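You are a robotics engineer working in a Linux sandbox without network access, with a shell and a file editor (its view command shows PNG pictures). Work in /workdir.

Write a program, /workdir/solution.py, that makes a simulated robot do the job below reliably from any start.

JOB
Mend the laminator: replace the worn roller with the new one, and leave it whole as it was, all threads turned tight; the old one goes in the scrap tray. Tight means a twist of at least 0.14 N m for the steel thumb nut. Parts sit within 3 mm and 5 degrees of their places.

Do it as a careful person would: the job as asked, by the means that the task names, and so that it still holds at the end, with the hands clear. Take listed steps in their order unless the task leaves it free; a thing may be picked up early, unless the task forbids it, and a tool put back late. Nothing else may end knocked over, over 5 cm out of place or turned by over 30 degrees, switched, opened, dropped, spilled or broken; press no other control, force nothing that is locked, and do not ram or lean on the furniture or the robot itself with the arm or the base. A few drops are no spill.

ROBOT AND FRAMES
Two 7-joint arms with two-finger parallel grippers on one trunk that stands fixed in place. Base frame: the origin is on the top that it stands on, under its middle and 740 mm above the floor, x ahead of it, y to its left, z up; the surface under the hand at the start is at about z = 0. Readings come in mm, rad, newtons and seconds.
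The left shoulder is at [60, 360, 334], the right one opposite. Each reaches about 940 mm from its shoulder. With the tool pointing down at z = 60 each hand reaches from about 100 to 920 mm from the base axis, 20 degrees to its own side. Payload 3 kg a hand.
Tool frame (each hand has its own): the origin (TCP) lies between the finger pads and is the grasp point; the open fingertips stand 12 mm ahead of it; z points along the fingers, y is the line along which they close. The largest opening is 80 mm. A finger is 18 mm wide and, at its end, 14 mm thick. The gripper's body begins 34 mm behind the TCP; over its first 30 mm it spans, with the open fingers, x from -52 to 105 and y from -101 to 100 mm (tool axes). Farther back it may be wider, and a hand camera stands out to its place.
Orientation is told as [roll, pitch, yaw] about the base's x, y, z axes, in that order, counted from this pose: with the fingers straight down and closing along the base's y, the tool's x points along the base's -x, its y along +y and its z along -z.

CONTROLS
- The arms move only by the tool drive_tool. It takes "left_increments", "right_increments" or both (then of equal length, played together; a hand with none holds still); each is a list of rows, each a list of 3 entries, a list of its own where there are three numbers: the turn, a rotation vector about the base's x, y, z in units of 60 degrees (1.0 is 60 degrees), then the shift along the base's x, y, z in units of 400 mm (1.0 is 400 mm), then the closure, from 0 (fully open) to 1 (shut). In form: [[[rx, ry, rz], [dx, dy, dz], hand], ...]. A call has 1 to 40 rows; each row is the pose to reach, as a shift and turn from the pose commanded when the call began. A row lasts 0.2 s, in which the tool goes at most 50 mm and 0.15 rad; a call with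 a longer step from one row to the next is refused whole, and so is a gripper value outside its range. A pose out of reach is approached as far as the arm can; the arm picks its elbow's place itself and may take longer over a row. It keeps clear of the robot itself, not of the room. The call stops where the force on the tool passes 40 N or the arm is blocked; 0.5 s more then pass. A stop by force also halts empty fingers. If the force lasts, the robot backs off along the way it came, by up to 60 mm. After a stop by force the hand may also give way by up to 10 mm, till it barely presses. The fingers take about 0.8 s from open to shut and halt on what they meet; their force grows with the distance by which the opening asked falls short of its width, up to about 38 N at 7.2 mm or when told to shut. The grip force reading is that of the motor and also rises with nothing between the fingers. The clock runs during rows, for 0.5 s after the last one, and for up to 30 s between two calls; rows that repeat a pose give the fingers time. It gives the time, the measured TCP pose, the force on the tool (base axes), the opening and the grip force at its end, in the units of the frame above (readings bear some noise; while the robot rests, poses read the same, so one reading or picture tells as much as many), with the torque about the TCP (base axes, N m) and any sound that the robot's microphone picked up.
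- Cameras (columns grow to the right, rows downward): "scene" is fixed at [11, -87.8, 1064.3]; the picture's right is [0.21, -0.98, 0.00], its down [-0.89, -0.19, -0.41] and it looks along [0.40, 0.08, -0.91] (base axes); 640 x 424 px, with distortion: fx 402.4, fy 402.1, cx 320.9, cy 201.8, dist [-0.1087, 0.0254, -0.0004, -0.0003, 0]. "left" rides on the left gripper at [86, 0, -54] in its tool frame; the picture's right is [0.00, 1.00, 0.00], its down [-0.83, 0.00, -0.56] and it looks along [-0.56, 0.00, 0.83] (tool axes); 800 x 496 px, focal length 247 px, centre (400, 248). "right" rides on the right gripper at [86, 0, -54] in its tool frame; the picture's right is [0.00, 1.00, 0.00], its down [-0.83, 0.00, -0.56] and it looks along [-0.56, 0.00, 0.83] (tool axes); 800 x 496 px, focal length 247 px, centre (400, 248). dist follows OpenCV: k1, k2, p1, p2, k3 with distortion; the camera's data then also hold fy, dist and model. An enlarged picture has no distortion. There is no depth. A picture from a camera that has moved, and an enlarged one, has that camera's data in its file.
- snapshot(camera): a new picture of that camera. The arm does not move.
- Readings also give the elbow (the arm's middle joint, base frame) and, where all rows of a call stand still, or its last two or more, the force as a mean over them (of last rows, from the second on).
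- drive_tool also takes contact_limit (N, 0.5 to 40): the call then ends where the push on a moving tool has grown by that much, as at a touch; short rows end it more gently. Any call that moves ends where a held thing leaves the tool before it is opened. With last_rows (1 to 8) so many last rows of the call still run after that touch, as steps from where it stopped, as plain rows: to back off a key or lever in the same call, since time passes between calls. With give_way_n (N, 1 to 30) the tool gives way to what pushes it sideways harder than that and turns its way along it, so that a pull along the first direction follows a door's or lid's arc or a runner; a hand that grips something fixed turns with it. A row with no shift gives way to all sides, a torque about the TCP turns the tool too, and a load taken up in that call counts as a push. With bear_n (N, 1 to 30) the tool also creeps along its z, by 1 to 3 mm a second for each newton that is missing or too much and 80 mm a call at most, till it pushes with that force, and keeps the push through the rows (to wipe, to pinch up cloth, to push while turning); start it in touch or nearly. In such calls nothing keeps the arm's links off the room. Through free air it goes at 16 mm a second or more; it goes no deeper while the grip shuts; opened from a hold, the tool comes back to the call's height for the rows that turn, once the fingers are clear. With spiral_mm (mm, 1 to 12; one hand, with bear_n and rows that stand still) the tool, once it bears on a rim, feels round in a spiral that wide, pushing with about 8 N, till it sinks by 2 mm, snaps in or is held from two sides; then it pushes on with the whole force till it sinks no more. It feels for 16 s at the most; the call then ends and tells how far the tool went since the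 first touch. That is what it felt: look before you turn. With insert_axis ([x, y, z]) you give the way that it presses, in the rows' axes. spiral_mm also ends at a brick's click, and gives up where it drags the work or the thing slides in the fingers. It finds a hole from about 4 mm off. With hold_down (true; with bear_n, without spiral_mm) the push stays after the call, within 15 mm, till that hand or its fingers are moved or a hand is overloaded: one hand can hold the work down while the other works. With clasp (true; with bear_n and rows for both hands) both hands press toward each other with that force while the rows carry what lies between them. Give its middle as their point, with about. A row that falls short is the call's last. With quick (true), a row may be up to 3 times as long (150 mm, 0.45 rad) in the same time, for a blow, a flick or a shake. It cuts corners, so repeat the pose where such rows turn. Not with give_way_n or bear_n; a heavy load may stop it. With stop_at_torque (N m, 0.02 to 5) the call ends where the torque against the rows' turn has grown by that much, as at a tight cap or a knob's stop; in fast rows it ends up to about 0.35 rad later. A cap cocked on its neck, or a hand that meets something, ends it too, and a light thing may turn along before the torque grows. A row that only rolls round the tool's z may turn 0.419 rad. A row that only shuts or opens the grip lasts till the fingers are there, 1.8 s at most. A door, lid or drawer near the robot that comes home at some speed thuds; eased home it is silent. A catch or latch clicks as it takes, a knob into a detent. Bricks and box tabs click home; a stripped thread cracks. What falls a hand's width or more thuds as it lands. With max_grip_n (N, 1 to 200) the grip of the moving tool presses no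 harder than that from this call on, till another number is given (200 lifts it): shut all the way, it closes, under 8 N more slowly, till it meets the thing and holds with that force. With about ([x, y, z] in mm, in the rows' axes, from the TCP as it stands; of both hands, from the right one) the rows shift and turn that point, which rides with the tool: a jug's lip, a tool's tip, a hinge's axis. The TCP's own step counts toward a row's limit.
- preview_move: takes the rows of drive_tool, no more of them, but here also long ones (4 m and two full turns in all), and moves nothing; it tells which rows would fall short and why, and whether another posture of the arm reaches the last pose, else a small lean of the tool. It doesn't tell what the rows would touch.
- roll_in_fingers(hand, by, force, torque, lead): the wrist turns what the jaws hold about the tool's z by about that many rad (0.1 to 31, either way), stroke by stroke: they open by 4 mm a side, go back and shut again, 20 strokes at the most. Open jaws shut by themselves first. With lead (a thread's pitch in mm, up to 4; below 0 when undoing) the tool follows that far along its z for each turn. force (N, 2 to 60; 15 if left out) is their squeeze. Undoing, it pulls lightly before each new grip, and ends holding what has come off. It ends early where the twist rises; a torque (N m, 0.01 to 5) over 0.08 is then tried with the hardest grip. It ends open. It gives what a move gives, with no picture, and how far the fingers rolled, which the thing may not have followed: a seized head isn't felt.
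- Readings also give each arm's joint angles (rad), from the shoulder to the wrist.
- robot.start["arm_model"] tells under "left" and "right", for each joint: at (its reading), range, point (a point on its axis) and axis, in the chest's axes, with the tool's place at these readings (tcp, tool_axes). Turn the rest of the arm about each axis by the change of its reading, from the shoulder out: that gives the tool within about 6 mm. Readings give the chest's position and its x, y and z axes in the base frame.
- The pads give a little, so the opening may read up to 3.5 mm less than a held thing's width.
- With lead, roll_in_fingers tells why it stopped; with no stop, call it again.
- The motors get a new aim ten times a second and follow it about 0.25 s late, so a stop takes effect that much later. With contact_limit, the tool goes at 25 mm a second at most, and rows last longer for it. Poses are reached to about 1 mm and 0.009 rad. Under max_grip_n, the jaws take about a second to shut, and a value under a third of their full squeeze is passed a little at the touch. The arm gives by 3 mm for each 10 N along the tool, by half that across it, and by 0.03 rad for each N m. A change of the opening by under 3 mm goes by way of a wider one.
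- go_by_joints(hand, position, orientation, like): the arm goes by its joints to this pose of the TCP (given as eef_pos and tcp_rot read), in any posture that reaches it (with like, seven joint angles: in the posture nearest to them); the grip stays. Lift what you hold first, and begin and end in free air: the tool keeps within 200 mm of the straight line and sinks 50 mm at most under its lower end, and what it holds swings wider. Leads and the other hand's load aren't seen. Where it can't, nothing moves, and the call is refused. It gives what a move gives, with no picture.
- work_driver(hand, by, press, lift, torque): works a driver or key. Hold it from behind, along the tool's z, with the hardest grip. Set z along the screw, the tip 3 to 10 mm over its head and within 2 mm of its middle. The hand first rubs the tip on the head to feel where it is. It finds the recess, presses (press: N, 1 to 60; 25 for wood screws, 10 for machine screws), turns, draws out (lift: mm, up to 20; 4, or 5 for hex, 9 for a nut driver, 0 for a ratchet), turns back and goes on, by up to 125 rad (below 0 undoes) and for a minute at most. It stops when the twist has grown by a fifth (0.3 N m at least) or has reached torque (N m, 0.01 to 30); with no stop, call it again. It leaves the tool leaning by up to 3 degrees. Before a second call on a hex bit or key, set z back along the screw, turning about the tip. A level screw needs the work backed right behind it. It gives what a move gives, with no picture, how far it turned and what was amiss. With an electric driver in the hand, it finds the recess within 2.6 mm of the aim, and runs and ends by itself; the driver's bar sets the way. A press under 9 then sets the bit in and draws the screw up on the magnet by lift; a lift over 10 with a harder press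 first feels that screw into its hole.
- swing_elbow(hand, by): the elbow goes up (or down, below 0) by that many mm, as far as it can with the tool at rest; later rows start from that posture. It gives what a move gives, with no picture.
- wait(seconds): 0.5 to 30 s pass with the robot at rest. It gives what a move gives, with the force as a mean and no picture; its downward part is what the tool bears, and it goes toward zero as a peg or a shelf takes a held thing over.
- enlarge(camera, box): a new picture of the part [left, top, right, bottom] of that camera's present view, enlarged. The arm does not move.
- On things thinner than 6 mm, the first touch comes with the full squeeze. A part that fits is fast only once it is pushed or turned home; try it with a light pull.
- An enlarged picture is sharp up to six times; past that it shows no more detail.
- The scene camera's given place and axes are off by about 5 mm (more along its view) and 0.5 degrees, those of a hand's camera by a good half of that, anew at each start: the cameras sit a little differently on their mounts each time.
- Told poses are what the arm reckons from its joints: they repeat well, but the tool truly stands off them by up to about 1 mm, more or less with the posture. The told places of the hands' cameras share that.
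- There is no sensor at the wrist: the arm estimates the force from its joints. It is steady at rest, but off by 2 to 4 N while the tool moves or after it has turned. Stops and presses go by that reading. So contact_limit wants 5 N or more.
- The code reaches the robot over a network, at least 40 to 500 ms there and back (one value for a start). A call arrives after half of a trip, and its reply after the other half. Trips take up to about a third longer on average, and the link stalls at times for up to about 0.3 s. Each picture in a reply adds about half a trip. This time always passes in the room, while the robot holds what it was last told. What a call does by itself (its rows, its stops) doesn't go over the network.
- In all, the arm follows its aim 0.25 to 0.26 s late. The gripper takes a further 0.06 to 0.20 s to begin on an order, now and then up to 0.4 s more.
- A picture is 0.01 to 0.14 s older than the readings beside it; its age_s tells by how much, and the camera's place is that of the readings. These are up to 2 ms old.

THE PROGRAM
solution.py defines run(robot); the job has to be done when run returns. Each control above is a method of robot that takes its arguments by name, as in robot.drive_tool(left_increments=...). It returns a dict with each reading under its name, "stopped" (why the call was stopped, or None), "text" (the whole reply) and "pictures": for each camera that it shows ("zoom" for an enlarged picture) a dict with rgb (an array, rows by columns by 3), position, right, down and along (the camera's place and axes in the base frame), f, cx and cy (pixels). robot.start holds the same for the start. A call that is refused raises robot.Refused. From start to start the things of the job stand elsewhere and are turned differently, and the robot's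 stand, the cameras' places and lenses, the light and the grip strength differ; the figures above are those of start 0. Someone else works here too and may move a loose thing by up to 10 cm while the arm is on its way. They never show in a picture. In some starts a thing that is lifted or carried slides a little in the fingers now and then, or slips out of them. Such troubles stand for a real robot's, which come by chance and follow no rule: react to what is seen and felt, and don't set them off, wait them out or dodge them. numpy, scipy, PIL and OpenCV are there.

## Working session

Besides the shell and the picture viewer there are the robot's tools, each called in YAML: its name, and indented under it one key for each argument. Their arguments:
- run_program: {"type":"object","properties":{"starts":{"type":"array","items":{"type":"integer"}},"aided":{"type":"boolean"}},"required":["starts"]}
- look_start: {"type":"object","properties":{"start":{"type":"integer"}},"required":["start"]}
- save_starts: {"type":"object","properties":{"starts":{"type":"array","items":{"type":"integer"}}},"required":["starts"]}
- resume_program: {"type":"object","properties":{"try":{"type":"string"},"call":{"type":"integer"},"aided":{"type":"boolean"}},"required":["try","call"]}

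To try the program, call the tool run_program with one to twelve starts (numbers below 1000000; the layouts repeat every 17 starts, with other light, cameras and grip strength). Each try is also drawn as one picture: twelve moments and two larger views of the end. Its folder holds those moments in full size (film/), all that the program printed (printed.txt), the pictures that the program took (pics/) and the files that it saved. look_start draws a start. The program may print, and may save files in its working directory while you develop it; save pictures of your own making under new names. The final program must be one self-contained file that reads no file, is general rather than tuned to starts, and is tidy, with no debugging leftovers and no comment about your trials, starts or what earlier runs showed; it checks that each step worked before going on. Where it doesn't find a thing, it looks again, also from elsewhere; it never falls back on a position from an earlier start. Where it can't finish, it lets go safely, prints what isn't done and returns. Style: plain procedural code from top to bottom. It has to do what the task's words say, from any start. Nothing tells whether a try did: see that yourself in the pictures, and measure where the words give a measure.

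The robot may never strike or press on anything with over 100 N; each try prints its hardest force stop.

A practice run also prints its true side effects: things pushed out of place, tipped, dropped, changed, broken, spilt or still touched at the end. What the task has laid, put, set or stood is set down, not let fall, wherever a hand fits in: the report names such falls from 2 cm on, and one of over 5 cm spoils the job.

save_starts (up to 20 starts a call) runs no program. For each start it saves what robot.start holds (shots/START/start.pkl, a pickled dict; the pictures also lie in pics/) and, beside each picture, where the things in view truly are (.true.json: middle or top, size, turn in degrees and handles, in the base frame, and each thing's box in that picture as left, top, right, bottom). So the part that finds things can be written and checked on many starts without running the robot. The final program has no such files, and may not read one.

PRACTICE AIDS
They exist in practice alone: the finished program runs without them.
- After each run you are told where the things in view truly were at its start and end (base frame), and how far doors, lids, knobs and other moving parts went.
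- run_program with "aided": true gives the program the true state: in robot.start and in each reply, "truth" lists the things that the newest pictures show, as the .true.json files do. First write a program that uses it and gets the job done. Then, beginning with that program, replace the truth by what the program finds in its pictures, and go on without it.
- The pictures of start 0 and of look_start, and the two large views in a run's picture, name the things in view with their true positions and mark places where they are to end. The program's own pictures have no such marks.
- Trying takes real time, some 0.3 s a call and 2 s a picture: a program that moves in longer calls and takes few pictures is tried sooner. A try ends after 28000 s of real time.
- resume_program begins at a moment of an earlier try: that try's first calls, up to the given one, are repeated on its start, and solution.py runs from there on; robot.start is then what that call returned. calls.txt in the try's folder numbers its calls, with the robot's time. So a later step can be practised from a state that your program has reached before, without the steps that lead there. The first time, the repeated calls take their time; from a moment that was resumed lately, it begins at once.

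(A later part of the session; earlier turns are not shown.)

```bash
cd /workdir && for s in 29 34 35 39; do echo == $s; grep -n -E "^(BRING|TROUBLE|seated|feel|SOUND|in hand|at grip)|left the tool" runs/025_start$s/log.txt | sed 's/; scrap.*//' | cut -c1-400; done
```

```text
== 29
58:BRING 51 first nut bench
89:in hand first nut support 1.00 [400.71 -16.61  79.97] moved [-0.47  0.26  0.13] [0. 0. 0.] |T steel  [400, -17, 80] y-165.0 t0 z[71.0, 88.0]; steel  [319, -328, 117] y-90.0 t0 z[108.0, 125.0]
101:BRING 86 second nut bench
137:in hand second nut support 0.00 [399.93  88.33  80.6 ] moved [ 0. -0. -0.] [ 0.  0. -0.] |T steel  [400, -16, 9] y-165.0 t0 z[0.0, 17.0]; steel  [399, 89, 37] y26.0 t1 z[28.0, 46.0]
138:glide left [400.17  87.9   86.8 ] -> [400.3  87.5  86.6] F [1.6 2.2 1.2] w 0.0 [ 0.62  0.19  0.05  2.61 -0.02  0.33  0.17] {} stopped in row 1 (left hand): the held thing left the tool; the commanded pose is now the measured one [] 562.2
140:TROUBLE the left hand fell short: stopped in row 1 (left hand): the held thing left the tool; the commanded pose is now the measured one |T roller [212, -525, 19] y18.0 t0 z[0.0, 38.0]; pressu [319, -230, 101] y-90.0 t0 z[94.0, 108.0]; steel  [400, -16, 9] y-165.0 t0 z[0.0, 17.0]; steel  [399, 89, 9] y26.0 t0 z[0.0, 17.0]; worn r [319, -230, 75] y-90.0 t0 z[56.0, 94.0]
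146:BRING 121 second nut bench
153:BRING 124 bar bench
176:in hand bar support 0.92 [408.15 208.06  75.32] moved [-0.38  0.16  3.56] [0.1  1.53 0.01] |T pressu [408, 208, 76] y-180.0 t1 z[67.0, 85.0]
187:BRING 151 worn roller tray
210:in hand worn roller support 0.81 [201.72 -29.3   94.33] moved [1.26 0.35 0.66] [-2.72  1.96 -0.27] |T worn r [201, -29, 94] y-124.0 t0 z[75.0, 114.0]
221:BRING 176 new roller seat
247:at grip new roller support 0.84 [ 210.47 -525.     18.99] [-0.06  0.02 -0.01] |T roller [212, -525, 19] y18.0 t0 z[0.0, 38.0]
272:in hand new roller support 0.80 [271.88 135.75  90.71] moved [-0.32 -0.    0.75] [-0.76 -0.37 -0.  ] |T roller [273, 135, 91] y-30.0 t0 z[72.0, 111.0]
283:BRING 226 new roller seat
303:at grip new roller support 0.85 [273.47 135.25  18.99] [ 0.27  0.31 -0.01] |T roller [273, 135, 19] y-30.0 t0 z[0.0, 38.0]
312:in hand new roller support 0.81 [ 319.4  -229.92  169.31] moved [-0.21  0.19  1.27] [0.48 0.52 0.11] |T roller [319, -229, 171] y-90.0 t0 z[151.0, 190.0]
315:feel new roller [ 0.48 -1.17 -2.39] [-1.62  1.05  5.52] 33.8 [] None 794.1
320:seated? new roller support 0.81 [-0.47 -0.76 -2.4 ] [-2.12  2.85  0.14] |T roller [319, -230, 75] y-90.0 t0 z[56.0, 94.0]
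322:TROUBLE the new roller does not sit in its place |T roller [319, -230, 75] y-90.0 t0 z[56.0, 94.0]; pressu [409, 208, 7] y-179.0 t0 z[0.0, 14.0]; steel  [400, -16, 9] y-165.0 t0 z[0.0, 17.0]; steel  [399, 89, 9] y26.0 t0 z[0.0, 17.0]; worn r [198, -36, 23] y-123.0 t0 z[4.0, 42.0]
327:BRING 258 new roller seat
347:in hand new roller support 0.84 [ 319.71 -229.83  169.81] moved [-0.43  0.6   1.34] [0.31 0.08 0.23] |T roller [319, -229, 171] y-90.0 t0 z[152.0, 190.0]
350:feel new roller [ 0.88  0.04 -1.58] [-0.06 -2.47  1.69] 33.3 [] stopped in row 5 (left hand): it sank and bears again, or is held from two sides; the commanded pose is now the measured one 840.0
355:seated? new roller support 0.82 [-0.17 -0.38 -1.89] [-1.12  2.37 -0.27] |T roller [319, -230, 75] y-90.0 t0 z[56.0, 94.0]
360:BRING 283 bar seat
377:at grip bar support 0.92 [408.56 207.64   7.01] [ 0.   -0.05  0.  ] |T pressu [409, 208, 7] y-179.0 t0 z[0.0, 14.0]
386:in hand bar support 1.00 [ 319.46 -230.38  164.72] moved [-0.01  0.42  0.8 ] [0.25 0.39 0.31] |T pressu [319, -230, 165] y-90.0 t0 z[158.0, 172.0]
389:feel bar [ 0.2   1.05 -1.11] [-0.28  1.58  4.13] 25.7 [] None 901.8
394:seated? bar support 0.94 [-0.11  0.85  1.18] [-0.44 -0.64 -0.45] |T pressu [319, -229, 101] y-90.0 t0 z[94.0, 108.0]
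399:BRING 312 first nut seat
416:at grip first nut support 0.97 [399.76 -16.41   8.5 ] [-0.4   0.07  0.  ] |T steel  [400, -16, 9] y-165.0 t0 z[0.0, 17.0]; steel  [399, 89, 9] y26.0 t0 z[0.0, 17.0]
422:in hand first nut support 0.98 [ 319.3  -133.12  167.06] moved [-0.63  0.47  0.35] [ 0. -0. -0.] |T steel  [319, -132, 167] y-135.0 t0 z[159.0, 176.0]; steel  [399, 89, 9] y26.0 t0 z[0.0, 17.0]
425:feel first nut [-0.52 -0.32  0.25] [-1.32 -1.39  5.15] 28.6 [] stopped in row 5 (left hand): it sank and bears again, or is held from two sides; the commanded pose is now the measured one 944.7
446:seated? first nut support 0.96 [0.4  1.93 2.72] [-0.  0. -0.] |T steel  [319, -132, 117] y-135.0 t0 z[108.0, 125.0]; steel  [399, 89, 9] y26.0 t0 z[0.0, 17.0]
451:BRING 353 second nut seat
466:at grip second nut support 0.99 [398.98  89.89   8.5 ] [0.26 1.29 0.  ] |T steel  [319, -132, 117] y-135.0 t0 z[108.0, 125.0]; steel  [399, 89, 9] y26.0 t0 z[0.0, 17.0]
475:in hand second nut support 0.99 [ 318.65 -327.78  166.45] moved [0.01 0.45 0.25] [ 0.  0. -0.] |T steel  [319, -132, 117] y-135.0 t0 z[108.0, 125.0]; steel  [318, -328, 166] y36.0 t0 z[158.0, 175.0]
478:feel second nut [1.74 0.08 0.65] [ 1.21 -0.18  4.79] 28.6 [] stopped in row 5 (left hand): it sank and bears again, or is held from two sides; the commanded pose is now the measured one 1175.4
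499:seated? second nut support 0.98 [ 1.35 -0.13  1.26] [ 0.  0. -0.] |T steel  [319, -132, 117] y-135.0 t0 z[108.0, 125.0]; steel  [319, -328, 117] y27.0 t0 z[108.0, 125.0]
== 34
53:BRING 46 first nut bench
83:in hand first nut support 0.98 [384.36 135.82  80.23] moved [ 0.16 -0.06  0.76] [-0.  0. -0.] |T steel  [384, 135, 80] y-122.0 t0 z[71.0, 88.0]; steel  [319, -178, 117] y-90.0 t0 z[108.0, 125.0]
94:BRING 79 second nut bench
120:TROUBLE the left hand fell short: stopped in row 2 (left hand): the force on the tool changed by as much as was asked; the commanded pose now lies on the row's line, as far along as the tool got |T roller [291, -353, 19] y-47.0 t0 z[0.0, 38.0]; pressu [319, -80, 101] y-90.0 t0 z[94.0, 108.0]; steel  [384, 136, 9] y-122.0 t0 z[0.0, 17.0]; steel  [319, -178, 123] y-164.0 t0 z[114.0, 131.0]; worn
126:BRING 103 second nut bench
148:in hand second nut support 1.00 [ 183.65 -143.56   78.4 ] moved [0.62 0.01 1.7 ] [-0.  0. -0.] |T steel  [384, 136, 9] y-122.0 t0 z[0.0, 17.0]; steel  [184, -144, 78] y75.0 t1 z[69.0, 86.0]
160:BRING 130 bar bench
177:hop left [369.91 -31.64 180.54] [ 0.63  0.04  0.27  2.55  0.07  0.33 -0.72] dq 0.32 stopped (left hand): the held thing left the tool; the commanded pose is now the measured one 608.4
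179:TROUBLE the left arm was stopped on its way: stopped (left hand): the held thing left the tool; the commanded pose is now the measured one |T roller [291, -353, 19] y-47.0 t0 z[0.0, 38.0]; pressu [319, -79, 101] y-90.0 t0 z[94.0, 108.0]; steel  [384, 136, 9] y-122.0 t0 z[0.0, 17.0]; steel  [184, -145, 9] y75.0 t0 z[0.0, 17.0]; worn r [319, -80, 75] y-90.0 t0 z[56.0, 94.0]
186:BRING 150 bar bench
194:BRING 153 worn roller tray
216:TROUBLE the tray is not where it was |T roller [291, -353, 19] y-47.0 t0 z[0.0, 38.0]; pressu [220, 162, 121] y-112.0 t0 z[113.0, 128.0]; steel  [384, 136, 9] y-122.0 t0 z[0.0, 17.0]; steel  [184, -145, 9] y75.0 t0 z[0.0, 17.0]; worn r [220, 162, 95] y-112.0 t0 z[76.0, 114.0]
221:in hand worn roller support 0.56 [470.32 114.53  89.16] moved [ 5.36 -6.4   1.94] [-0.32  2.3  -0.16] |T worn r [464, 120, 88] y-90.0 t2 z[67.0, 110.0]
232:BRING 181 worn roller tray
269:TROUBLE the worn roller is not to be seen |T roller [291, -353, 19] y-47.0 t0 z[0.0, 38.0]; pressu [457, 127, 45] y-90.0 t0 z[38.0, 52.0]; steel  [384, 136, 9] y-122.0 t0 z[0.0, 17.0]; steel  [184, -145, 9] y75.0 t0 z[0.0, 17.0]; worn r [457, 127, 19] y-90.0 t0 z[0.0, 38.0]
270:BRING 205 worn roller tray
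307:TROUBLE the worn roller is not to be seen |T roller [291, -353, 19] y-47.0 t0 z[0.0, 38.0]; pressu [457, 127, 45] y-90.0 t0 z[38.0, 52.0]; steel  [384, 136, 9] y-122.0 t0 z[0.0, 17.0]; steel  [184, -145, 9] y75.0 t0 z[0.0, 17.0]; worn r [457, 127, 19] y-90.0 t0 z[0.0, 38.0]
308:BRING 229 worn roller tray
345:TROUBLE the worn roller is not to be seen |T roller [291, -353, 19] y-47.0 t0 z[0.0, 38.0]; pressu [457, 127, 45] y-90.0 t0 z[38.0, 52.0]; steel  [384, 136, 9] y-122.0 t0 z[0.0, 17.0]; steel  [184, -145, 9] y75.0 t0 z[0.0, 17.0]; worn r [457, 127, 19] y-90.0 t0 z[0.0, 38.0]
346:BRING 253 worn roller tray
383:TROUBLE the worn roller is not to be seen |T roller [291, -353, 19] y-47.0 t0 z[0.0, 38.0]; pressu [457, 127, 45] y-90.0 t0 z[38.0, 52.0]; steel  [384, 136, 9] y-122.0 t0 z[0.0, 17.0]; steel  [184, -145, 9] y75.0 t0 z[0.0, 17.0]; worn r [457, 127, 19] y-90.0 t0 z[0.0, 38.0]
384:BRING 277 worn roller tray
421:TROUBLE the worn roller is not to be seen |T roller [291, -353, 19] y-47.0 t0 z[0.0, 38.0]; pressu [457, 127, 45] y-90.0 t0 z[38.0, 52.0]; steel  [384, 136, 9] y-122.0 t0 z[0.0, 17.0]; steel  [184, -145, 9] y75.0 t0 z[0.0, 17.0]; worn r [457, 127, 19] y-90.0 t0 z[0.0, 38.0]
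== 35
51:BRING 44 first nut bench
82:in hand first nut support 0.99 [432.22 111.33  78.2 ] moved [0.87 0.49 2.21] [-0.  0. -0.] |T steel  [431, 111, 78] y105.0 t0 z[70.0, 87.0]; steel  [319, -28, 117] y-90.0 t0 z[108.0, 125.0]
95:BRING 80 second nut bench
126:in hand second nut support 1.00 [ 247.38 -151.29   79.97] moved [ 0.54 -0.46  0.53] [ 0.  0. -0.] |T steel  [430, 111, 9] y105.0 t0 z[0.0, 17.0]; steel  [248, -151, 80] y-75.0 t0 z[71.0, 88.0]
138:BRING 114 bar bench
160:in hand bar support 0.97 [ 439.99 -223.5    79.33] moved [-0.59  0.48  0.06] [0.51 0.14 0.08] |T pressu [439, -224, 79] y-180.0 t0 z[72.0, 87.0]
171:BRING 140 worn roller tray
193:hop left [394.94 410.7  136.73] [ 0.15  0.12 -0.59  2.57 -2.4  -0.41 -0.6 ] dq 0.33 stopped (left hand): the held thing left the tool; the commanded pose is now the measured one 681.4
195:TROUBLE the left arm was stopped on its way: stopped (left hand): the held thing left the tool; the commanded pose is now the measured one |T roller [152, 13, 19] y87.0 t0 z[0.0, 38.0]; pressu [439, -224, 7] y-180.0 t0 z[0.0, 14.0]; steel  [430, 111, 9] y105.0 t0 z[0.0, 17.0]; steel  [249, -152, 9] y-75.0 t0 z[0.0, 17.0]; worn r [451, 383, 19] y-57.0 t0 z[0.0, 38.0]
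204:BRING 166 worn roller tray
222:at grip worn roller support 0.85 [451.02 382.86  18.99] [-0.04 -0.27 -0.  ] |T worn r [451, 383, 19] y-57.0 t0 z[0.0, 38.0]
248:TROUBLE the tray is not where it was |T roller [152, 13, 19] y87.0 t0 z[0.0, 38.0]; pressu [439, -224, 7] y-180.0 t0 z[0.0, 14.0]; steel  [430, 111, 9] y105.0 t0 z[0.0, 17.0]; steel  [249, -152, 9] y-75.0 t0 z[0.0, 17.0]; worn r [236, 274, 98] y61.0 t16 z[73.0, 123.0]
255:in hand worn roller support 0.86 [440.09 320.15  88.9 ] moved [-0.53 -0.3   1.64] [-3.89  2.67 -0.57] |T worn r [440, 321, 89] y-90.0 t5 z[65.0, 114.0]
266:BRING 215 worn roller tray
284:at grip worn roller support 0.87 [441.2  320.37  18.99] [ 0.07 -0.17 -0.  ] |T worn r [441, 321, 19] y-90.0 t0 z[0.0, 38.0]
298:in hand worn roller support 0.84 [253.55 298.71  94.93] moved [-0.19  0.    0.34] [ 0.71 -0.48 -0.14] |T worn r [253, 299, 95] y61.0 t0 z[76.0, 114.0]
313:BRING 250 new roller seat
331:at grip new roller support 0.83 [152.77  14.03  18.99] [ 0.31  0.22 -0.01] |T roller [152, 13, 19] y87.0 t0 z[0.0, 38.0]
338:hop right [351.25 -92.05 177.12] [ 1.5  -0.2  -0.75  2.69 -0.41  0.69 -0.1 ] dq 0.74 stopped (right hand): the held thing left the tool; the commanded pose is now the measured one 883.7
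340:TROUBLE the right arm was stopped on its way: stopped (right hand): the held thing left the tool; the commanded pose is now the measured one |T roller [161, -127, 19] y-152.0 t180 z[0.0, 38.0]; pressu [439, -224, 7] y-180.0 t0 z[0.0, 14.0]; steel  [430, 111, 9] y105.0 t0 z[0.0, 17.0]; steel  [249, -152, 9] y-75.0 t0 z[0.0, 17.0]; worn r [254, 299, 23] y60.0 t0 z[4.0, 42.0]
346:BRING 273 new roller seat
366:at grip new roller support 0.80 [ 160.61 -127.98   18.99] [-0.08  0.11 -0.01] |T roller [161, -127, 19] y-152.0 t180 z[0.0, 38.0]
373:in hand new roller support 0.86 [319.07  70.36 169.13] moved [0.37 0.05 1.84] [ 0.17 -0.2  -0.09] |T roller [319, 71, 171] y-90.0 t180 z[152.0, 190.0]
376:feel new roller [ 0.13  0.11 -2.07] [-0.22  0.38  2.38] 33.3 [] None 951.3
381:seated? new roller support 0.80 [ 0.02 -0.68 -2.27] [1.49 3.14 0.06] |T roller [319, 70, 75] y-90.0 t180 z[56.0, 94.0]
383:TROUBLE the new roller does not sit in its place |T roller [319, 70, 75] y-90.0 t180 z[56.0, 94.0]; pressu [439, -224, 7] y-180.0 t0 z[0.0, 14.0]; steel  [430, 111, 9] y105.0 t0 z[0.0, 17.0]; steel  [249, -152, 9] y-75.0 t0 z[0.0, 17.0]; worn r [254, 299, 23] y60.0 t0 z[4.0, 42.0]
387:BRING 302 new roller seat
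407:in hand new roller support 0.80 [321.07  70.94 170.41] moved [-0.38 -0.78 -0.37] [0.31 0.05 0.04] |T roller [320, 70, 171] y-90.0 t180 z[152.0, 190.0]
410:feel new roller [ 0.16 -0.46 -0.2 ] [-1.56  0.33  3.96] 33.3 [] stopped in row 5 (right hand): it sank and bears again, or is held from two sides; the commanded pose is now the measured one 1011.5
415:seated? new roller support 0.87 [-0.08  0.23 -1.89] [ 0.85 -2.6  -0.14] |T roller [319, 69, 75] y-90.0 t180 z[56.0, 94.0]
417:TROUBLE the new roller does not sit in its place |T roller [319, 69, 75] y-90.0 t180 z[56.0, 94.0]; pressu [439, -224, 7] y-180.0 t0 z[0.0, 14.0]; steel  [430, 111, 9] y105.0 t0 z[0.0, 17.0]; steel  [249, -152, 9] y-75.0 t0 z[0.0, 17.0]; worn r [254, 299, 23] y60.0 t0 z[4.0, 42.0]
422:BRING 328 new roller seat
442:in hand new roller support 0.79 [320.35  70.07 170.28] moved [ 0.67 -0.66  0.62] [ 0.4  -0.12  0.07] |T roller [320, 70, 171] y-90.0 t180 z[152.0, 190.0]
445:feel new roller [ 0.25 -0.85 -0.83] [2.93 0.66 3.75] 33.3 [] None 1080.7
450:seated? new roller support 0.82 [-0.02  0.18 -2.19] [ 1.9  -3.12  0.02] |T roller [319, 69, 75] y-90.0 t180 z[56.0, 94.0]
452:TROUBLE the new roller does not sit in its place |T roller [319, 69, 75] y-90.0 t180 z[56.0, 94.0]; pressu [439, -224, 7] y-180.0 t0 z[0.0, 14.0]; steel  [430, 111, 9] y105.0 t0 z[0.0, 17.0]; steel  [249, -152, 9] y-75.0 t0 z[0.0, 17.0]; worn r [254, 299, 23] y60.0 t0 z[4.0, 42.0]
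456:BRING 353 new roller seat
475:in hand new roller support 0.80 [320.28  69.83 171.17] moved [ 0.36 -0.79  0.88] [ 0.51 -0.2   0.09] |T roller [319, 69, 172] y-90.0 t180 z[153.0, 191.0]
478:feel new roller [ 0.07  0.31 -1.03] [ 0.69 -0.97  5.7 ] 33.3 [] None 1145.9
483:seated? new roller support 0.85 [-0.18  0.39 -1.58] [-0.71 -2.63  0.19] |T roller [319, 70, 75] y-90.0 t180 z[56.0, 94.0]
485:TROUBLE the new roller does not sit in its place |T roller [319, 70, 75] y-90.0 t180 z[56.0, 94.0]; pressu [439, -224, 7] y-180.0 t0 z[0.0, 14.0]; steel  [430, 111, 9] y105.0 t0 z[0.0, 17.0]; steel  [249, -152, 9] y-75.0 t0 z[0.0, 17.0]; worn r [254, 299, 23] y60.0 t0 z[4.0, 42.0]
489:BRING 377 new roller seat
508:in hand new roller support 0.81 [320.16  70.09 170.11] moved [ 0.27 -0.94  1.14] [ 0.32 -0.19  0.09] |T roller [319, 70, 171] y-90.0 t180 z[152.0, 190.0]
511:feel new roller [ 0.05 -0.64 -0.89] [-2.46 -1.25 -0.13] 33.3 [] stopped in row 5 (right hand): it sank and bears again, or is held from two sides; the commanded pose is now the measured one 1197.2
516:seated? new roller support 0.85 [-0.42  0.16 -1.09] [ 0.5  -2.29  0.08] |T roller [319, 70, 75] y-90.0 t180 z[56.0, 94.0]
521:BRING 401 bar seat
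538:at grip bar support 0.95 [ 439.92 -223.92    7.  ] [-0.01 -0.01  0.  ] |T pressu [439, -224, 7] y-180.0 t0 z[0.0, 14.0]
547:in hand bar support 0.95 [320.35  69.78 166.7 ] moved [ 0.75 -0.96  0.11] [ 0.09 -0.17  0.2 ] |T pressu [319, 69, 167] y-90.0 t0 z[160.0, 174.0]
550:feel bar [ 0.71 -1.45  0.17] [-0.22  0.5   3.02] 25.7 [] stopped in row 5 (right hand): it sank and bears again, or is held from two sides; the commanded pose is now the measured one 1254.2
555:seated? bar support 0.93 [ 0.15 -0.66  1.2 ] [ 0.47  0.02 -0.06] |T pressu [319, 69, 101] y-90.0 t0 z[94.0, 108.0]
559:BRING 429 first nut seat
576:at grip first nut support 0.99 [430.99 111.64   8.5 ] [-0.51 -0.36  0.  ] |T steel  [430, 111, 9] y105.0 t0 z[0.0, 17.0]; steel  [249, -152, 9] y-75.0 t0 z[0.0, 17.0]
580:hop right [422.64 126.17 121.58] [ 0.81  0.51  0.14  1.91 -0.21  0.84 -2.25] dq 0.52 stopped (right hand): the held thing left the tool; the commanded pose is now the measured one 1294.8
582:TROUBLE the right arm was stopped on its way: stopped (right hand): the held thing left the tool; the commanded pose is now the measured one |T roller [319, 70, 75] y-90.0 t180 z[56.0, 94.0]; pressu [319, 69, 101] y-90.0 t0 z[94.0, 108.0]; steel  [392, 31, 9] y-164.0 t180 z[0.0, 17.0]; steel  [249, -152, 9] y-75.0 t0 z[0.0, 17.0]; worn r [254, 299, 23] y60.0 t0 z[4.0, 42.0]
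589:BRING 451 first nut seat
598:TROUBLE the left arm found no clear way |T roller [319, 70, 75] y-90.0 t180 z[56.0, 94.0]; pressu [319, 69, 101] y-90.0 t0 z[94.0, 108.0]; steel  [392, 31, 9] y-164.0 t180 z[0.0, 17.0]; steel  [249, -152, 9] y-75.0 t0 z[0.0, 17.0]; worn r [254, 299, 23] y60.0 t0 z[4.0, 42.0]
599:BRING 455 first nut seat
608:TROUBLE the left arm found no clear way |T roller [319, 70, 75] y-90.0 t180 z[56.0, 94.0]; pressu [319, 69, 101] y-90.0 t0 z[94.0, 108.0]; steel  [392, 31, 9] y-164.0 t180 z[0.0, 17.0]; steel  [249, -152, 9] y-75.0 t0 z[0.0, 17.0]; worn r [254, 299, 23] y60.0 t0 z[4.0, 42.0]
609:BRING 459 first nut seat
618:TROUBLE the left arm found no clear way |T roller [319, 70, 75] y-90.0 t180 z[56.0, 94.0]; pressu [319, 69, 101] y-90.0 t0 z[94.0, 108.0]; steel  [392, 31, 9] y-164.0 t180 z[0.0, 17.0]; steel  [249, -152, 9] y-75.0 t0 z[0.0, 17.0]; worn r [254, 299, 23] y60.0 t0 z[4.0, 42.0]
619:BRING 463 first nut seat
628:TROUBLE the left arm found no clear way |T roller [319, 70, 75] y-90.0 t180 z[56.0, 94.0]; pressu [319, 69, 101] y-90.0 t0 z[94.0, 108.0]; steel  [392, 31, 9] y-164.0 t180 z[0.0, 17.0]; steel  [249, -152, 9] y-75.0 t0 z[0.0, 17.0]; worn r [254, 299, 23] y60.0 t0 z[4.0, 42.0]
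629:BRING 467 first nut seat
638:TROUBLE the left arm found no clear way |T roller [319, 70, 75] y-90.0 t180 z[56.0, 94.0]; pressu [319, 69, 101] y-90.0 t0 z[94.0, 108.0]; steel  [392, 31, 9] y-164.0 t180 z[0.0, 17.0]; steel  [249, -152, 9] y-75.0 t0 z[0.0, 17.0]; worn r [254, 299, 23] y60.0 t0 z[4.0, 42.0]
== 39
50:BRING 43 first nut bench
79:in hand first nut support 1.00 [ 183.74 -104.33   80.51] moved [ 0.03 -0.06 -0.81] [-0. -0. -0.] |T steel  [185, -104, 80] y-105.0 t0 z[71.0, 88.0]; steel  [319, -228, 117] y-90.0 t0 z[108.0, 125.0]
91:BRING 76 second nut bench
122:in hand second nut support 1.00 [192.39 -16.04  80.03] moved [-0.3  -0.16  0.57] [ 0. -0. -0.] |T steel  [185, -104, 9] y-105.0 t0 z[0.0, 17.0]; steel  [193, -16, 80] y-45.0 t0 z[71.0, 88.0]
133:BRING 109 bar bench
153:in hand bar support 0.99 [416.12 175.43  78.75] moved [-0.38  0.14 -0.36] [-0.35  0.13 -0.09] |T pressu [416, 176, 79] y-120.0 t0 z[71.0, 86.0]
164:BRING 133 worn roller tray
189:in hand worn roller support 0.74 [228.72 189.59  95.08] moved [-0.87 -0.58 -0.61] [-3.52  1.32 -0.56] |T worn r [229, 189, 94] y58.0 t1 z[74.0, 114.0]
201:BRING 160 new roller seat
223:at grip new roller support 0.87 [ 323.67 -496.42   19.  ] [ 0.19  0.35 -0.  ] |T roller [324, -496, 19] y79.0 t0 z[0.0, 38.0]
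238:in hand new roller support 0.80 [ 317.61 -131.14  169.83] moved [0.87 0.88 1.9 ] [-1.8  -0.34 -0.22] |T roller [318, -131, 170] y-90.0 t4 z[149.0, 191.0]
241:feel new roller [-0.06  0.89 -0.58] [-0.26  0.32  3.74] 33.7 [] None 709.3
246:seated? new roller support 0.82 [-0.26  0.15 -1.12] [ 2.45 -3.13  0.04] |T roller [319, -131, 75] y-90.0 t0 z[56.0, 94.0]
248:TROUBLE the new roller does not sit in its place |T roller [319, -131, 75] y-90.0 t0 z[56.0, 94.0]; pressu [417, 176, 7] y-120.0 t0 z[0.0, 14.0]; steel  [185, -104, 9] y-105.0 t0 z[0.0, 17.0]; steel  [192, -16, 9] y-45.0 t0 z[0.0, 17.0]; worn r [229, 191, 23] y57.0 t0 z[4.0, 42.0]
252:BRING 199 new roller seat
271:in hand new roller support 0.81 [ 318.51 -130.8   169.52] moved [-0.81  0.41  0.67] [-0.13  0.35  0.18] |T roller [319, -130, 170] y-90.0 t0 z[151.0, 189.0]
274:feel new roller [ 1.03  0.47 -0.88] [-0.74 -1.63  3.3 ] 33.3 [] stopped in row 5 (left hand): it sank and bears again, or is held from two sides; the commanded pose is now the measured one 761.0
279:seated? new roller support 0.85 [ 0.2  -0.32 -1.63] [ 2.71  2.66 -0.19] |T roller [319, -129, 75] y-90.0 t0 z[56.0, 94.0]
281:TROUBLE the new roller does not sit in its place |T roller [319, -129, 75] y-90.0 t0 z[56.0, 94.0]; pressu [417, 176, 7] y-120.0 t0 z[0.0, 14.0]; steel  [185, -104, 9] y-105.0 t0 z[0.0, 17.0]; steel  [192, -16, 9] y-45.0 t0 z[0.0, 17.0]; worn r [229, 191, 23] y57.0 t0 z[4.0, 42.0]
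285:BRING 223 new roller seat
305:in hand new roller support 0.81 [ 318.81 -129.83  170.62] moved [0.09 0.41 1.21] [-0.44 -0.12 -0.01] |T roller [319, -129, 171] y-90.0 t0 z[152.0, 190.0]
308:feel new roller [ 0.31  0.16 -0.59] [-0.68 -1.16  4.67] 33.3 [] stopped in row 5 (left hand): it sank and bears again, or is held from two sides; the commanded pose is now the measured one 814.0
313:seated? new roller support 0.83 [-0.28 -0.51 -1.02] [ 1.8   2.09 -0.17] |T roller [319, -130, 75] y-90.0 t0 z[56.0, 94.0]
317:BRING 247 bar seat
334:at grip bar support 0.98 [416.32 175.56   7.01] [ 0.16 -0.47  0.01] |T pressu [417, 176, 7] y-120.0 t0 z[0.0, 14.0]
342:in hand bar support 0.97 [ 318.69 -130.27  166.43] moved [-0.54  0.57  0.36] [-0.4   0.19 -0.14] |T pressu [319, -130, 167] y-90.0 t0 z[160.0, 174.0]
345:feel bar [ 1.5   0.48 -0.43] [-0.43 -0.37  4.94] 25.5 [] stopped in row 5 (left hand): it sank and bears again, or is held from two sides; the commanded pose is now the measured one 865.7
350:seated? bar support 0.95 [1.1  0.92 1.07] [-0.82 -0.63 -0.08] |T pressu [320, -129, 101] y-90.0 t0 z[94.0, 108.0]
354:BRING 274 first nut seat
371:at grip first nut support 0.98 [ 184.69 -103.38    8.5 ] [ 0.45 -0.09  0.  ] |T steel  [185, -104, 9] y-105.0 t0 z[0.0, 17.0]; steel  [192, -16, 9] y-45.0 t0 z[0.0, 17.0]
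378:in hand first nut support 0.99 [317.33 -31.36 168.34] moved [ 1.2   0.37 -1.14] [-0. -0. -0.] |T steel  [319, -32, 167] y-107.0 t0 z[159.0, 176.0]; steel  [192, -16, 9] y-45.0 t0 z[0.0, 17.0]
381:feel first nut [0.54 0.22 2.04] [0.68 1.22 6.32] 28.9 [] stopped in row 5 (left hand): it sank and bears again, or is held from two sides; the commanded pose is now the measured one 908.5
402:seated? first nut support 0.97 [ 0.67 -0.86  1.74] [ 0. -0.  0.] |T steel  [319, -32, 117] y-105.0 t0 z[108.0, 125.0]; steel  [192, -16, 9] y-45.0 t0 z[0.0, 17.0]
407:BRING 316 second nut seat
424:at grip second nut support 0.99 [191.92 -15.54   8.5 ] [ 0.2  -0.11  0.  ] |T steel  [319, -32, 117] y-105.0 t0 z[108.0, 125.0]; steel  [192, -16, 9] y-45.0 t0 z[0.0, 17.0]
429:hop left [ 318.27 -228.01  174.  ] [ 1.06  0.47  0.1   1.85 -0.07  0.83  1.2 ] dq 0.44 stopped (left hand): the held thing left the tool; the commanded pose is now the measured one 1108.4
431:TROUBLE the left arm was stopped on its way: stopped (left hand): the held thing left the tool; the commanded pose is now the measured one |T roller [319, -130, 75] y-90.0 t0 z[56.0, 94.0]; pressu [320, -129, 101] y-90.0 t0 z[94.0, 108.0]; steel  [319, -32, 117] y-105.0 t0 z[108.0, 125.0]; steel  [197, -79, 9] y144.0 t180 z[0.0, 17.0]; worn r [229, 191, 23] y57.0 t0 z[4.0, 42.0]
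437:BRING 339 second nut seat
453:at grip second nut support 0.63 [189.02 -77.19   8.5 ] [-3.71  0.64  0.  ] |T steel  [319, -32, 117] y-105.0 t0 z[108.0, 125.0]; steel  [197, -79, 9] y144.0 t180 z[0.0, 17.0]
459:hop left [ 319.17 -227.99  174.  ] [ 1.04  0.47  0.12  1.85 -0.07  0.83  1.2 ] dq 0.15 stopped (left hand): the held thing left the tool; the commanded pose is now the measured one 1145.4
461:TROUBLE the left arm was stopped on its way: stopped (left hand): the held thing left the tool; the commanded pose is now the measured one |T roller [319, -130, 75] y-90.0 t0 z[56.0, 94.0]; pressu [320, -129, 101] y-90.0 t0 z[94.0, 108.0]; steel  [319, -32, 117] y-105.0 t0 z[108.0, 125.0]; steel  [-2, -58, 15] y86.0 t90 z[-2.0, 32.0]; worn r [229, 191, 23] y57.0 t0 z[4.0, 42.0]
467:BRING 362 second nut seat
480:TROUBLE the second nut is not where it was |T roller [319, -130, 75] y-90.0 t0 z[56.0, 94.0]; pressu [320, -129, 101] y-90.0 t0 z[94.0, 108.0]; steel  [319, -32, 117] y-105.0 t0 z[108.0, 125.0]; steel  [-2, -58, 15] y86.0 t90 z[-2.0, 32.0]; worn r [229, 191, 23] y57.0 t0 z[4.0, 42.0]
485:BRING 374 second nut seat
500:TROUBLE the second nut is not where it was |T roller [319, -130, 75] y-90.0 t0 z[56.0, 94.0]; pressu [320, -129, 101] y-90.0 t0 z[94.0, 108.0]; steel  [319, -32, 117] y-105.0 t0 z[108.0, 125.0]; steel  [-2, -58, 15] y86.0 t90 z[-2.0, 32.0]; worn r [229, 191, 23] y57.0 t0 z[4.0, 42.0]
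505:BRING 388 second nut seat
519:TROUBLE the second nut is not where it was |T roller [319, -130, 75] y-90.0 t0 z[56.0, 94.0]; pressu [320, -129, 101] y-90.0 t0 z[94.0, 108.0]; steel  [319, -32, 117] y-105.0 t0 z[108.0, 125.0]; steel  [-2, -58, 15] y86.0 t90 z[-2.0, 32.0]; worn r [229, 191, 23] y57.0 t0 z[4.0, 42.0]
524:BRING 401 second nut seat
538:TROUBLE the second nut is not where it was |T roller [319, -130, 75] y-90.0 t0 z[56.0, 94.0]; pressu [320, -129, 101] y-90.0 t0 z[94.0, 108.0]; steel  [319, -32, 117] y-105.0 t0 z[108.0, 125.0]; steel  [-2, -58, 15] y86.0 t90 z[-2.0, 32.0]; worn r [229, 191, 23] y57.0 t0 z[4.0, 42.0]
```

```bash
cd /workdir && for s in 33 36 37; do echo == $s; grep -n -B6 -E "^TROUBLE.*between" runs/025_start$s/log.txt | grep -v "^[0-9]*-pic" | sed 's/; scrap.*//' | cut -c1-420; done; for s in 36 38 43; do echo == $s; grep -n -m2 -B6 -E "^TROUBLE.*row 8" runs/025_start$s/log.txt | grep -v "^[0-9]*-pic" | sed 's/; scrap.*//'| cut -c1-470; done; grep -h REFUSED runs/025_*/log.txt | cut -c1-330 | head -20;  grep -c REFUSED runs/025_*/log.txt
```

```text
== 33
424-spot bar score 0.92 support 0.84 [424.71 168.35   7.  ] -0.0 |T pressu [425, 168, 7] y-180.0 t0 z[0.0, 14.0]
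425-glide left [414.71 168.36  86.4 ] -> [414.1 168.6  86.8] F [-2.3 -3.4 -4.3] w 47.7 [ 0.4   0.13  0.09  2.71 -0.04  0.3   0.52] {} None [] 1014.3
426-glide left [414.71 168.36  14.4 ] -> [415.4 168.3  14.6] F [-0.5  1.8  1.9] w 47.7 [ 0.44  0.39  0.03  2.65 -0.1   0.1   0.57] {'contact_limit': 12} None [] 1018.1
428-at grip bar support 0.00 [424.71 168.35   7.  ] [0. 0. 0.] |T pressu [414, 104, 7] y180.0 t0 z[0.0, 14.0]
430:TROUBLE the bar is not between the fingers |T roller [319, -131, 75] y-90.0 t0 z[56.0, 94.0]; pressu [414, 104, 7] y180.0 t0 z[0.0, 14.0]; steel  [417, 64, 9] y-45.0 t0 z[0.0, 17.0]; steel  [178, -136, 9] y-45.0 t0 z[0.0, 17.0]; worn r [171, 143, 23] y-75.0 t0 z[4.0, 42.0]
== 36
566-spot bar score 0.62 support 0.71 [ 439.7  -384.39    7.  ] 150.0 |T pressu [440, -385, 7] y-30.0 t0 z[0.0, 14.0]
567-glide right [ 448.36 -389.39   86.4 ] -> [ 448.  -390.3   86.3] F [ 0.6 -1.9 -0.6] w 48.0 [-0.06  0.11 -0.02  2.75  0.01  0.28 -2.71] {} None [] 1218.2
568-glide right [ 448.36 -389.39   14.4 ] -> [ 448.4 -389.2   14.2] F [0.4 0.4 0.9] w 48.0 [-0.07  0.37  0.    2.7   0.01  0.07 -2.7 ] {'contact_limit': 12} None [] 1221.9
570-at grip bar support 0.00 [ 439.7  -384.39    7.  ] [0. 0. 0.] |T pressu [469, -316, 7] y-33.0 t0 z[0.0, 14.0]
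572:TROUBLE the bar is not between the fingers |T roller [319, -30, 75] y90.0 t0 z[56.0, 94.0]; pressu [469, -316, 7] y-33.0 t0 z[0.0, 14.0]; steel  [486, -280, 9] y-171.0 t0 z[0.0, 17.0]; steel  [288, -241, 9] y106.0 t0 z[0.0, 17.0]; worn r [231, 183, 23] y-165.0 t0 z[4.0, 42.0]
== 37
383-spot worn roller score 0.74 support 0.85 [ 464.07 -488.     19.  ] 60.6 |T worn r [464, -489, 19] y-120.0 t0 z[0.0, 38.0]
384-glide right [ 464.07 -488.     94.  ] -> [ 463.5 -488.2   93.8] F [-0.7 -0.5 -0.6] w 50.0 [-0.04  0.16 -0.25  2.62 -0.24  0.4  -1.12] {} None [] 864.3
385-glide right [ 464.07 -488.     22.  ] -> [ 464.  -488.2   22. ] F [0.9 0.2 0.4] w 50.0 [-0.09  0.39 -0.2   2.57 -0.28  0.22 -1.06] {'contact_limit': 12} None [] 867.7
387-at grip worn roller support 0.00 [ 464.07 -488.     19.  ] [0. 0. 0.] |T worn r [520, -526, 19] y-117.0 t0 z[0.0, 38.0]
389:TROUBLE the worn roller is not between the fingers |T roller [306, -397, 19] y162.0 t0 z[0.0, 38.0]; pressu [407, 193, 7] y-30.0 t0 z[0.0, 14.0]; steel  [401, 72, 9] y105.0 t0 z[0.0, 17.0]; steel  [185, -145, 9] y-15.0 t0 z[0.0, 17.0]; worn r [520, -526, 19] y-117.0 t0 z[0.0, 38.0]
== 36
589-hop right [ 474.42 -324.93   86.4 ] [ 0.08  0.16  0.01  2.67 -0.    0.31 -2.47] dq 0.01 None 1247.9
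591-spot bar score 0.76 support 0.80 [ 468.85 -314.85    7.  ] 146.9 |T pressu [469, -316, 7] y-33.0 t0 z[0.0, 14.0]
592-glide right [ 477.23 -320.31   86.4 ] -> [ 477.3 -320.    86.3] F [-1.6  0.4  0.1] w 48.0 [ 0.09  0.16  0.01  2.66  0.    0.32 -2.46] {} None [] 1250.2
593-glide right [ 477.23 -320.31   14.4 ] -> [ 477.3 -320.1   29.1] F [1.  0.4 0.3] w 48.0 [ 0.09  0.36  0.01  2.62 -0.02  0.16 -2.45] {'contact_limit': 12} stopped in row 8 (right hand): the force on the tool changed by as much as was asked; the commanded pose now lies on the row's line, as far along as the tool got [] 1253.8
595:TROUBLE the right hand fell short: stopped in row 8 (right hand): the force on the tool changed by as much as was asked; the commanded pose now lies on the row's line, as far along as the tool got |T roller [319, -30, 75] y90.0 t0 z[56.0, 94.0]; pressu [469, -316, 7] y-33.0 t0 z[0.0, 14.0]; steel  [487, -280, 8] y-171.0 t0 z[0.0, 17.0]; steel  [288, -241, 9] y106.0 t0 z[0.0, 17.0]; worn r [231, 183, 23] y-165.0 t0 z[4.0, 42.0]
--
612-hop right [ 473.88 -324.53   86.4 ] [ 0.09  0.16 -0.    2.67  0.    0.31 -2.47] dq 0.01 None 1277.7
614-spot bar score 0.75 support 0.79 [ 468.75 -314.91    7.  ] 146.9 |T pressu [469, -316, 7] y-33.0 t0 z[0.0, 14.0]
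615-glide right [ 477.13 -320.37   86.4 ] -> [ 476.9 -320.7   87.5] F [ 0.8  0.6 -0.1] w 48.0 [ 0.1   0.16 -0.    2.66 -0.01  0.32 -2.46] {} None [] 1279.9
616-glide right [ 477.13 -320.37   14.4 ] -> [ 477.6 -319.7   28.6] F [ 1.3 -0.1 -0.6] w 48.0 [ 0.06  0.36  0.03  2.62  0.    0.16 -2.48] {'contact_limit': 12} stopped in row 8 (right hand): the force on the tool changed by as much as was asked; the commanded pose now lies on the row's line, as far along as the tool got [] 1283.5
618:TROUBLE the right hand fell short: stopped in row 8 (right hand): the force on the tool changed by as much as was asked; the commanded pose now lies on the row's line, as far along as the tool got |T roller [319, -30, 75] y90.0 t0 z[56.0, 94.0]; pressu [469, -316, 7] y-33.0 t0 z[0.0, 14.0]; steel  [487, -280, 8] y-171.0 t0 z[0.0, 17.0]; steel  [288, -241, 9] y106.0 t0 z[0.0, 17.0]; worn r [231, 183, 23] y-165.0 t0 z[4.0, 42.0]
== 38
247-spot tray score 0.39 support 0.84 [159.25 122.49  17.5 ] 88.6 |T scrap [159, 122, 4] y-91.0 tNone zNone
249-in hand worn roller support 0.85 [169.43 104.07 109.42] moved [  0.48   0.24 -10.96] [-0.17 -8.93  0.11] |T worn r [167, 106, 99] y-92.0 t14 z[76.0, 123.0]
250-glide left [164.5  107.46  91.41] -> [164.9 107.2  91.5] F [-5.3 -0.9 -4.6] w 33.2 [-0.26 -0.81  1.63  2.78  1.03  1.16 -1.26] {} None [] 726.7
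251-glide left [164.5  107.46  18.91] -> [164.5 107.8  41. ] F [ 0.6 -0.8 -3.8] w 33.2 [-0.45 -0.8   1.89  2.74  1.16  1.04 -1.32] {'contact_limit': 8} stopped in row 8 (left hand): the force on the tool changed by as much as was asked; the commanded pose now lies on the row's line, as far along as the tool got [] 729.8
253:TROUBLE the left hand fell short: stopped in row 8 (left hand): the force on the tool changed by as much as was asked; the commanded pose now lies on the row's line, as far along as the tool got |T roller [113, -184, 19] y-59.0 t0 z[0.0, 38.0]; pressu [432, 280, 7] y-180.0 t0 z[0.0, 14.0]; steel  [438, 177, 9] y-135.0 t0 z[0.0, 17.0]; steel  [161, -105, 9] y15.0 t0 z[0.0, 17.0]; worn r [164, 109, 39] y-94.0 t17 z[4.0, 73.0]
== 43
301-hop left [384.77 169.78  86.4 ] [ 0.6   0.08 -0.06  2.79  0.02  0.27 -0.52] dq 0.10 None 780.0
303-spot bar score 0.96 support 0.88 [392.78 160.21   7.  ] 120.3 |T pressu [393, 160, 7] y-59.0 t0 z[0.0, 14.0]
304-glide left [387.72 168.84  86.4 ] -> [388.1 168.3  86.3] F [ 0.2 -0.3 -0.2] w 48.1 [ 0.49  0.09  0.04  2.78 -0.01  0.27 -0.5 ] {} None [] 781.7
305-glide left [387.72 168.84  14.4 ] -> [388.2 169.4  26. ] F [ 1.   0.3 -0.7] w 48.1 [ 0.56  0.32 -0.02  2.74  0.07  0.09 -0.57] {'contact_limit': 12} stopped in row 8 (left hand): the force on the tool passed its limit at 40 N (the readings are from after the stop); the commanded pose is now the measured one [] 785.0
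307:TROUBLE the left hand fell short: stopped in row 8 (left hand): the force on the tool passed its limit at 40 N (the readings are from after the stop); the commanded pose is now the measured one |T roller [319, -230, 75] y-90.0 t0 z[56.0, 94.0]; pressu [410, 73, 7] y-59.0 t0 z[0.0, 14.0]; steel  [416, -40, 9] y-75.0 t0 z[0.0, 17.0]; steel  [448, -146, 9] y165.0 t0 z[0.0, 17.0]; worn r [239, 25, 23] y-79.0 t0 z[4.0, 42.0]
REFUSED right [-0.58 -0.5   1.58  2.74 -2.14 -0.41 -2.12] [-0.56 -0.26  1.55  2.77 -1.54 -0.18 -2.4 ] it found no way there; nothing moved
REFUSED right [-0.56 -0.23  1.55  2.75 -1.61 -0.15 -2.34] [-0.54 -0.03  1.51  2.8  -0.94  0.05 -2.68] it found no way there; nothing moved
REFUSED right [-0.2   0.04  0.17  2.68  2.03 -0.11  0.89] [-0.01 -0.06 -0.07  2.71  1.52  0.07  0.33] it found no way there; nothing moved
REFUSED left [ 0.37 -0.1  -0.79  2.7  -1.73  0.01 -0.43] [ 0.15  0.12 -0.59  2.57 -2.4  -0.41 -0.6 ] it found no way there; nothing moved
REFUSED left [-0.65  0.17  0.34  2.68 -2.48 -0.29 -2.9 ] [-0.19  0.09  0.24  2.78 -2.83 -0.35 -2.33] it found no way there; nothing moved
REFUSED left [-0.41  0.13  0.28  2.73 -2.65 -0.32 -2.61] [-0.19  0.09  0.24  2.78 -2.83 -0.35 -2.33] it found no way there; nothing moved
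REFUSED left [-0.31  0.1   0.27  2.76 -2.74 -0.33 -2.47] [-0.19  0.09  0.24  2.78 -2.83 -0.35 -2.33] it found no way there; nothing moved
REFUSED left [-0.31  0.1   0.27  2.76 -2.74 -0.33 -2.47] [-0.07  0.07  0.23  2.82 -2.77 -0.33 -2.27] it found no way there; nothing moved
REFUSED left [-0.24  0.08  0.29  2.79 -2.76 -0.33 -2.37] [-0.07  0.07  0.23  2.82 -2.77 -0.33 -2.27] it found no way there; nothing moved
REFUSED left [-0.24  0.08  0.29  2.79 -2.76 -0.33 -2.37] [-0.15  0.07  0.26  2.8  -2.76 -0.33 -2.32] it found no way there; nothing moved
REFUSED left [-0.24  0.08  0.29  2.79 -2.76 -0.33 -2.37] [-0.21  0.06  0.23  2.82 -2.81 -0.34 -2.39] it found no way there; nothing moved
REFUSED left [-0.24  0.08  0.29  2.79 -2.76 -0.33 -2.37] [-0.23  0.07  0.26  2.81 -2.78 -0.33 -2.38] it found no way there; nothing moved
REFUSED left [-0.23  0.07  0.29  2.8  -2.78 -0.33 -2.36] [-0.23  0.07  0.26  2.81 -2.78 -0.33 -2.38] it found no way there; nothing moved
REFUSED right [ 0.5   0.1  -1.08  2.58 -2.15 -0.15 -2.29] [ 0.46 -0.06 -1.08  2.64 -1.52  0.02 -1.79] it found no way there; nothing moved
runs/025_start29/log.txt:2
runs/025_start30/log.txt:0
runs/025_start31/log.txt:0
runs/025_start32/log.txt:0
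runs/025_start33/log.txt:1
runs/025_start34/log.txt:0
runs/025_start35/log.txt:10
runs/025_start36/log.txt:0
runs/025_start37/log.txt:0
runs/025_start38/log.txt:0
runs/025_start39/log.txt:1
runs/025_start43/log.txt:0
```

```bash
cd /workdir && grep -h -E "^(twist|roll)" runs/025_start{29,33,43,39}/log.txt | cut -c1-170 | tail -62
```

```text
roll left [ 319.1 -132.6  127.2] 45.8 -14.329 None 170.6
roll left [ 319.4 -131.6  130.5] 44.7 -15.708 None 246.5
roll left [ 318.5 -132.3  136.3] 28.9 -9.425 it has come off its thread and is still held 293.4
roll left [ 319.  -327.9  126.7] 45.8 -16.074 None 408.1
roll left [ 318.9 -328.2  130.4] 45.8 -15.533 None 484.5
roll left [ 319.7 -327.7  131.2] 46.5 -7.034 it turns too hard, or the strokes slip, at about 0.51 N m 548.2
roll left [ 319.2 -131.7  127.8] 44.7 18.151 None 1010.3
roll left [ 319.1 -132.   124.9] 44.7 15.708 None 1073.5
roll left [ 319.2 -131.9  124.3] 45.0 3.63 the twist at the wrist rose to the torque asked for 1116.6
twist -0.08 0.33 [ 319.2 -131.8  124.3]
roll left [ 318.9 -327.6  127.6] 44.7 20.071 None 1242.5
roll left [ 318.8 -327.5  125. ] 44.7 15.708 None 1305.2
roll left [ 319.2 -327.8  125.5] 45.0 1.937 the twist at the wrist rose to the torque asked for 1331.7
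twist 0.12 0.22000000000000003 [ 319.1 -327.8  125.5]
roll left [318.7 -32.  126.2] 45.8 -13.98 None 185.1
roll left [318.6 -32.2 130.1] 44.9 -15.533 None 261.4
roll left [318.2 -32.4 136.9] 28.8 -9.425 it has come off its thread and is still held 308.5
roll left [ 318.6 -228.2  126.9] 45.8 -14.678 None 429.8
roll left [ 318.3 -228.1  130.2] 44.9 -15.708 None 507.5
roll left [ 318.5 -228.3  136.8] 28.8 -9.425 it has come off its thread and is still held 555.0
roll right [318.4 -32.3 129. ] 44.9 15.882 None 1253.2
roll right [318.7 -32.3 124.5] 44.9 15.708 None 1318.6
roll right [318.3 -32.1 123.9] 44.9 6.353 the twist at the wrist rose to the torque asked for 1366.7
twist 0.3 0.41 [318.1 -31.9 123.9]
roll left [ 318.5 -227.9  128.8] 44.9 19.024 None 1498.6
roll left [ 318.8 -227.6  125.4] 44.9 15.882 None 1564.0
roll left [ 318.5 -228.2  123.1] 44.9 3.77 the twist at the wrist rose to the torque asked for 1605.9
twist 0.01 0.5 [ 318.5 -228.3  123.1]
roll left [ 319.6 -131.2  126.1] 45.8 -14.329 None 170.7
roll left [ 319.4 -131.6  128.9] 44.9 -12.566 None 234.9
roll left [ 319.5 -131.7  133. ] 44.9 -12.566 None 299.7
roll left [ 319.5 -327.5  125.9] 45.8 -14.329 None 415.8
roll left [ 319.4 -327.3  129.5] 44.9 -15.708 None 492.6
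roll left [ 319.8 -327.5  138. ] 28.8 -9.425 it has come off its thread and is still held 539.2
roll left [ 319.  -131.2  127.2] 45.3 20.769 None 961.7
roll left [ 319.4 -131.4  123.6] 44.9 15.708 None 1027.9
roll left [ 319.2 -131.5  124.1] 44.4 2.339 the twist at the wrist rose to the torque asked for 1055.4
twist -0.18 0.38 [ 319.5 -131.6  124.1]
roll left [ 319.4 -327.2  127.9] 44.9 17.279 None 1181.3
roll left [ 319.3 -327.4  123.5] 44.9 15.882 None 1245.7
roll left [ 319.4 -327.7  123.3] 44.4 4.538 the twist at the wrist rose to the torque asked for 1283.8
twist 0.08 0.63 [ 319.4 -327.6  123.4]
roll left [318.8 -31.6 125.2] 45.9 -13.456 None 161.3
roll left [318.5 -32.1 129.2] 44.8 -15.533 None 237.7
roll left [318.4 -31.8 136.8] 28.9 -9.425 it has come off its thread and is still held 284.1
roll left [ 318.3 -227.9  126. ] 45.9 -15.202 None 399.1
roll left [ 318.1 -228.1  130. ] 44.8 -15.708 None 475.6
roll left [ 318.  -227.3  138. ] 28.9 -9.425 it has come off its thread and is still held 523.0
roll left [318.6 -32.6 128.1] 44.8 19.548 None 976.0
roll left [318.4 -32.6 126. ] 44.8 16.406 None 1039.2
roll left [318.4 -32.  124.8] 45.1 1.484 the twist at the wrist rose to the torque asked for 1064.1
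twist 0.03 0.43999999999999995 [318.5 -32.1 124.8]
```

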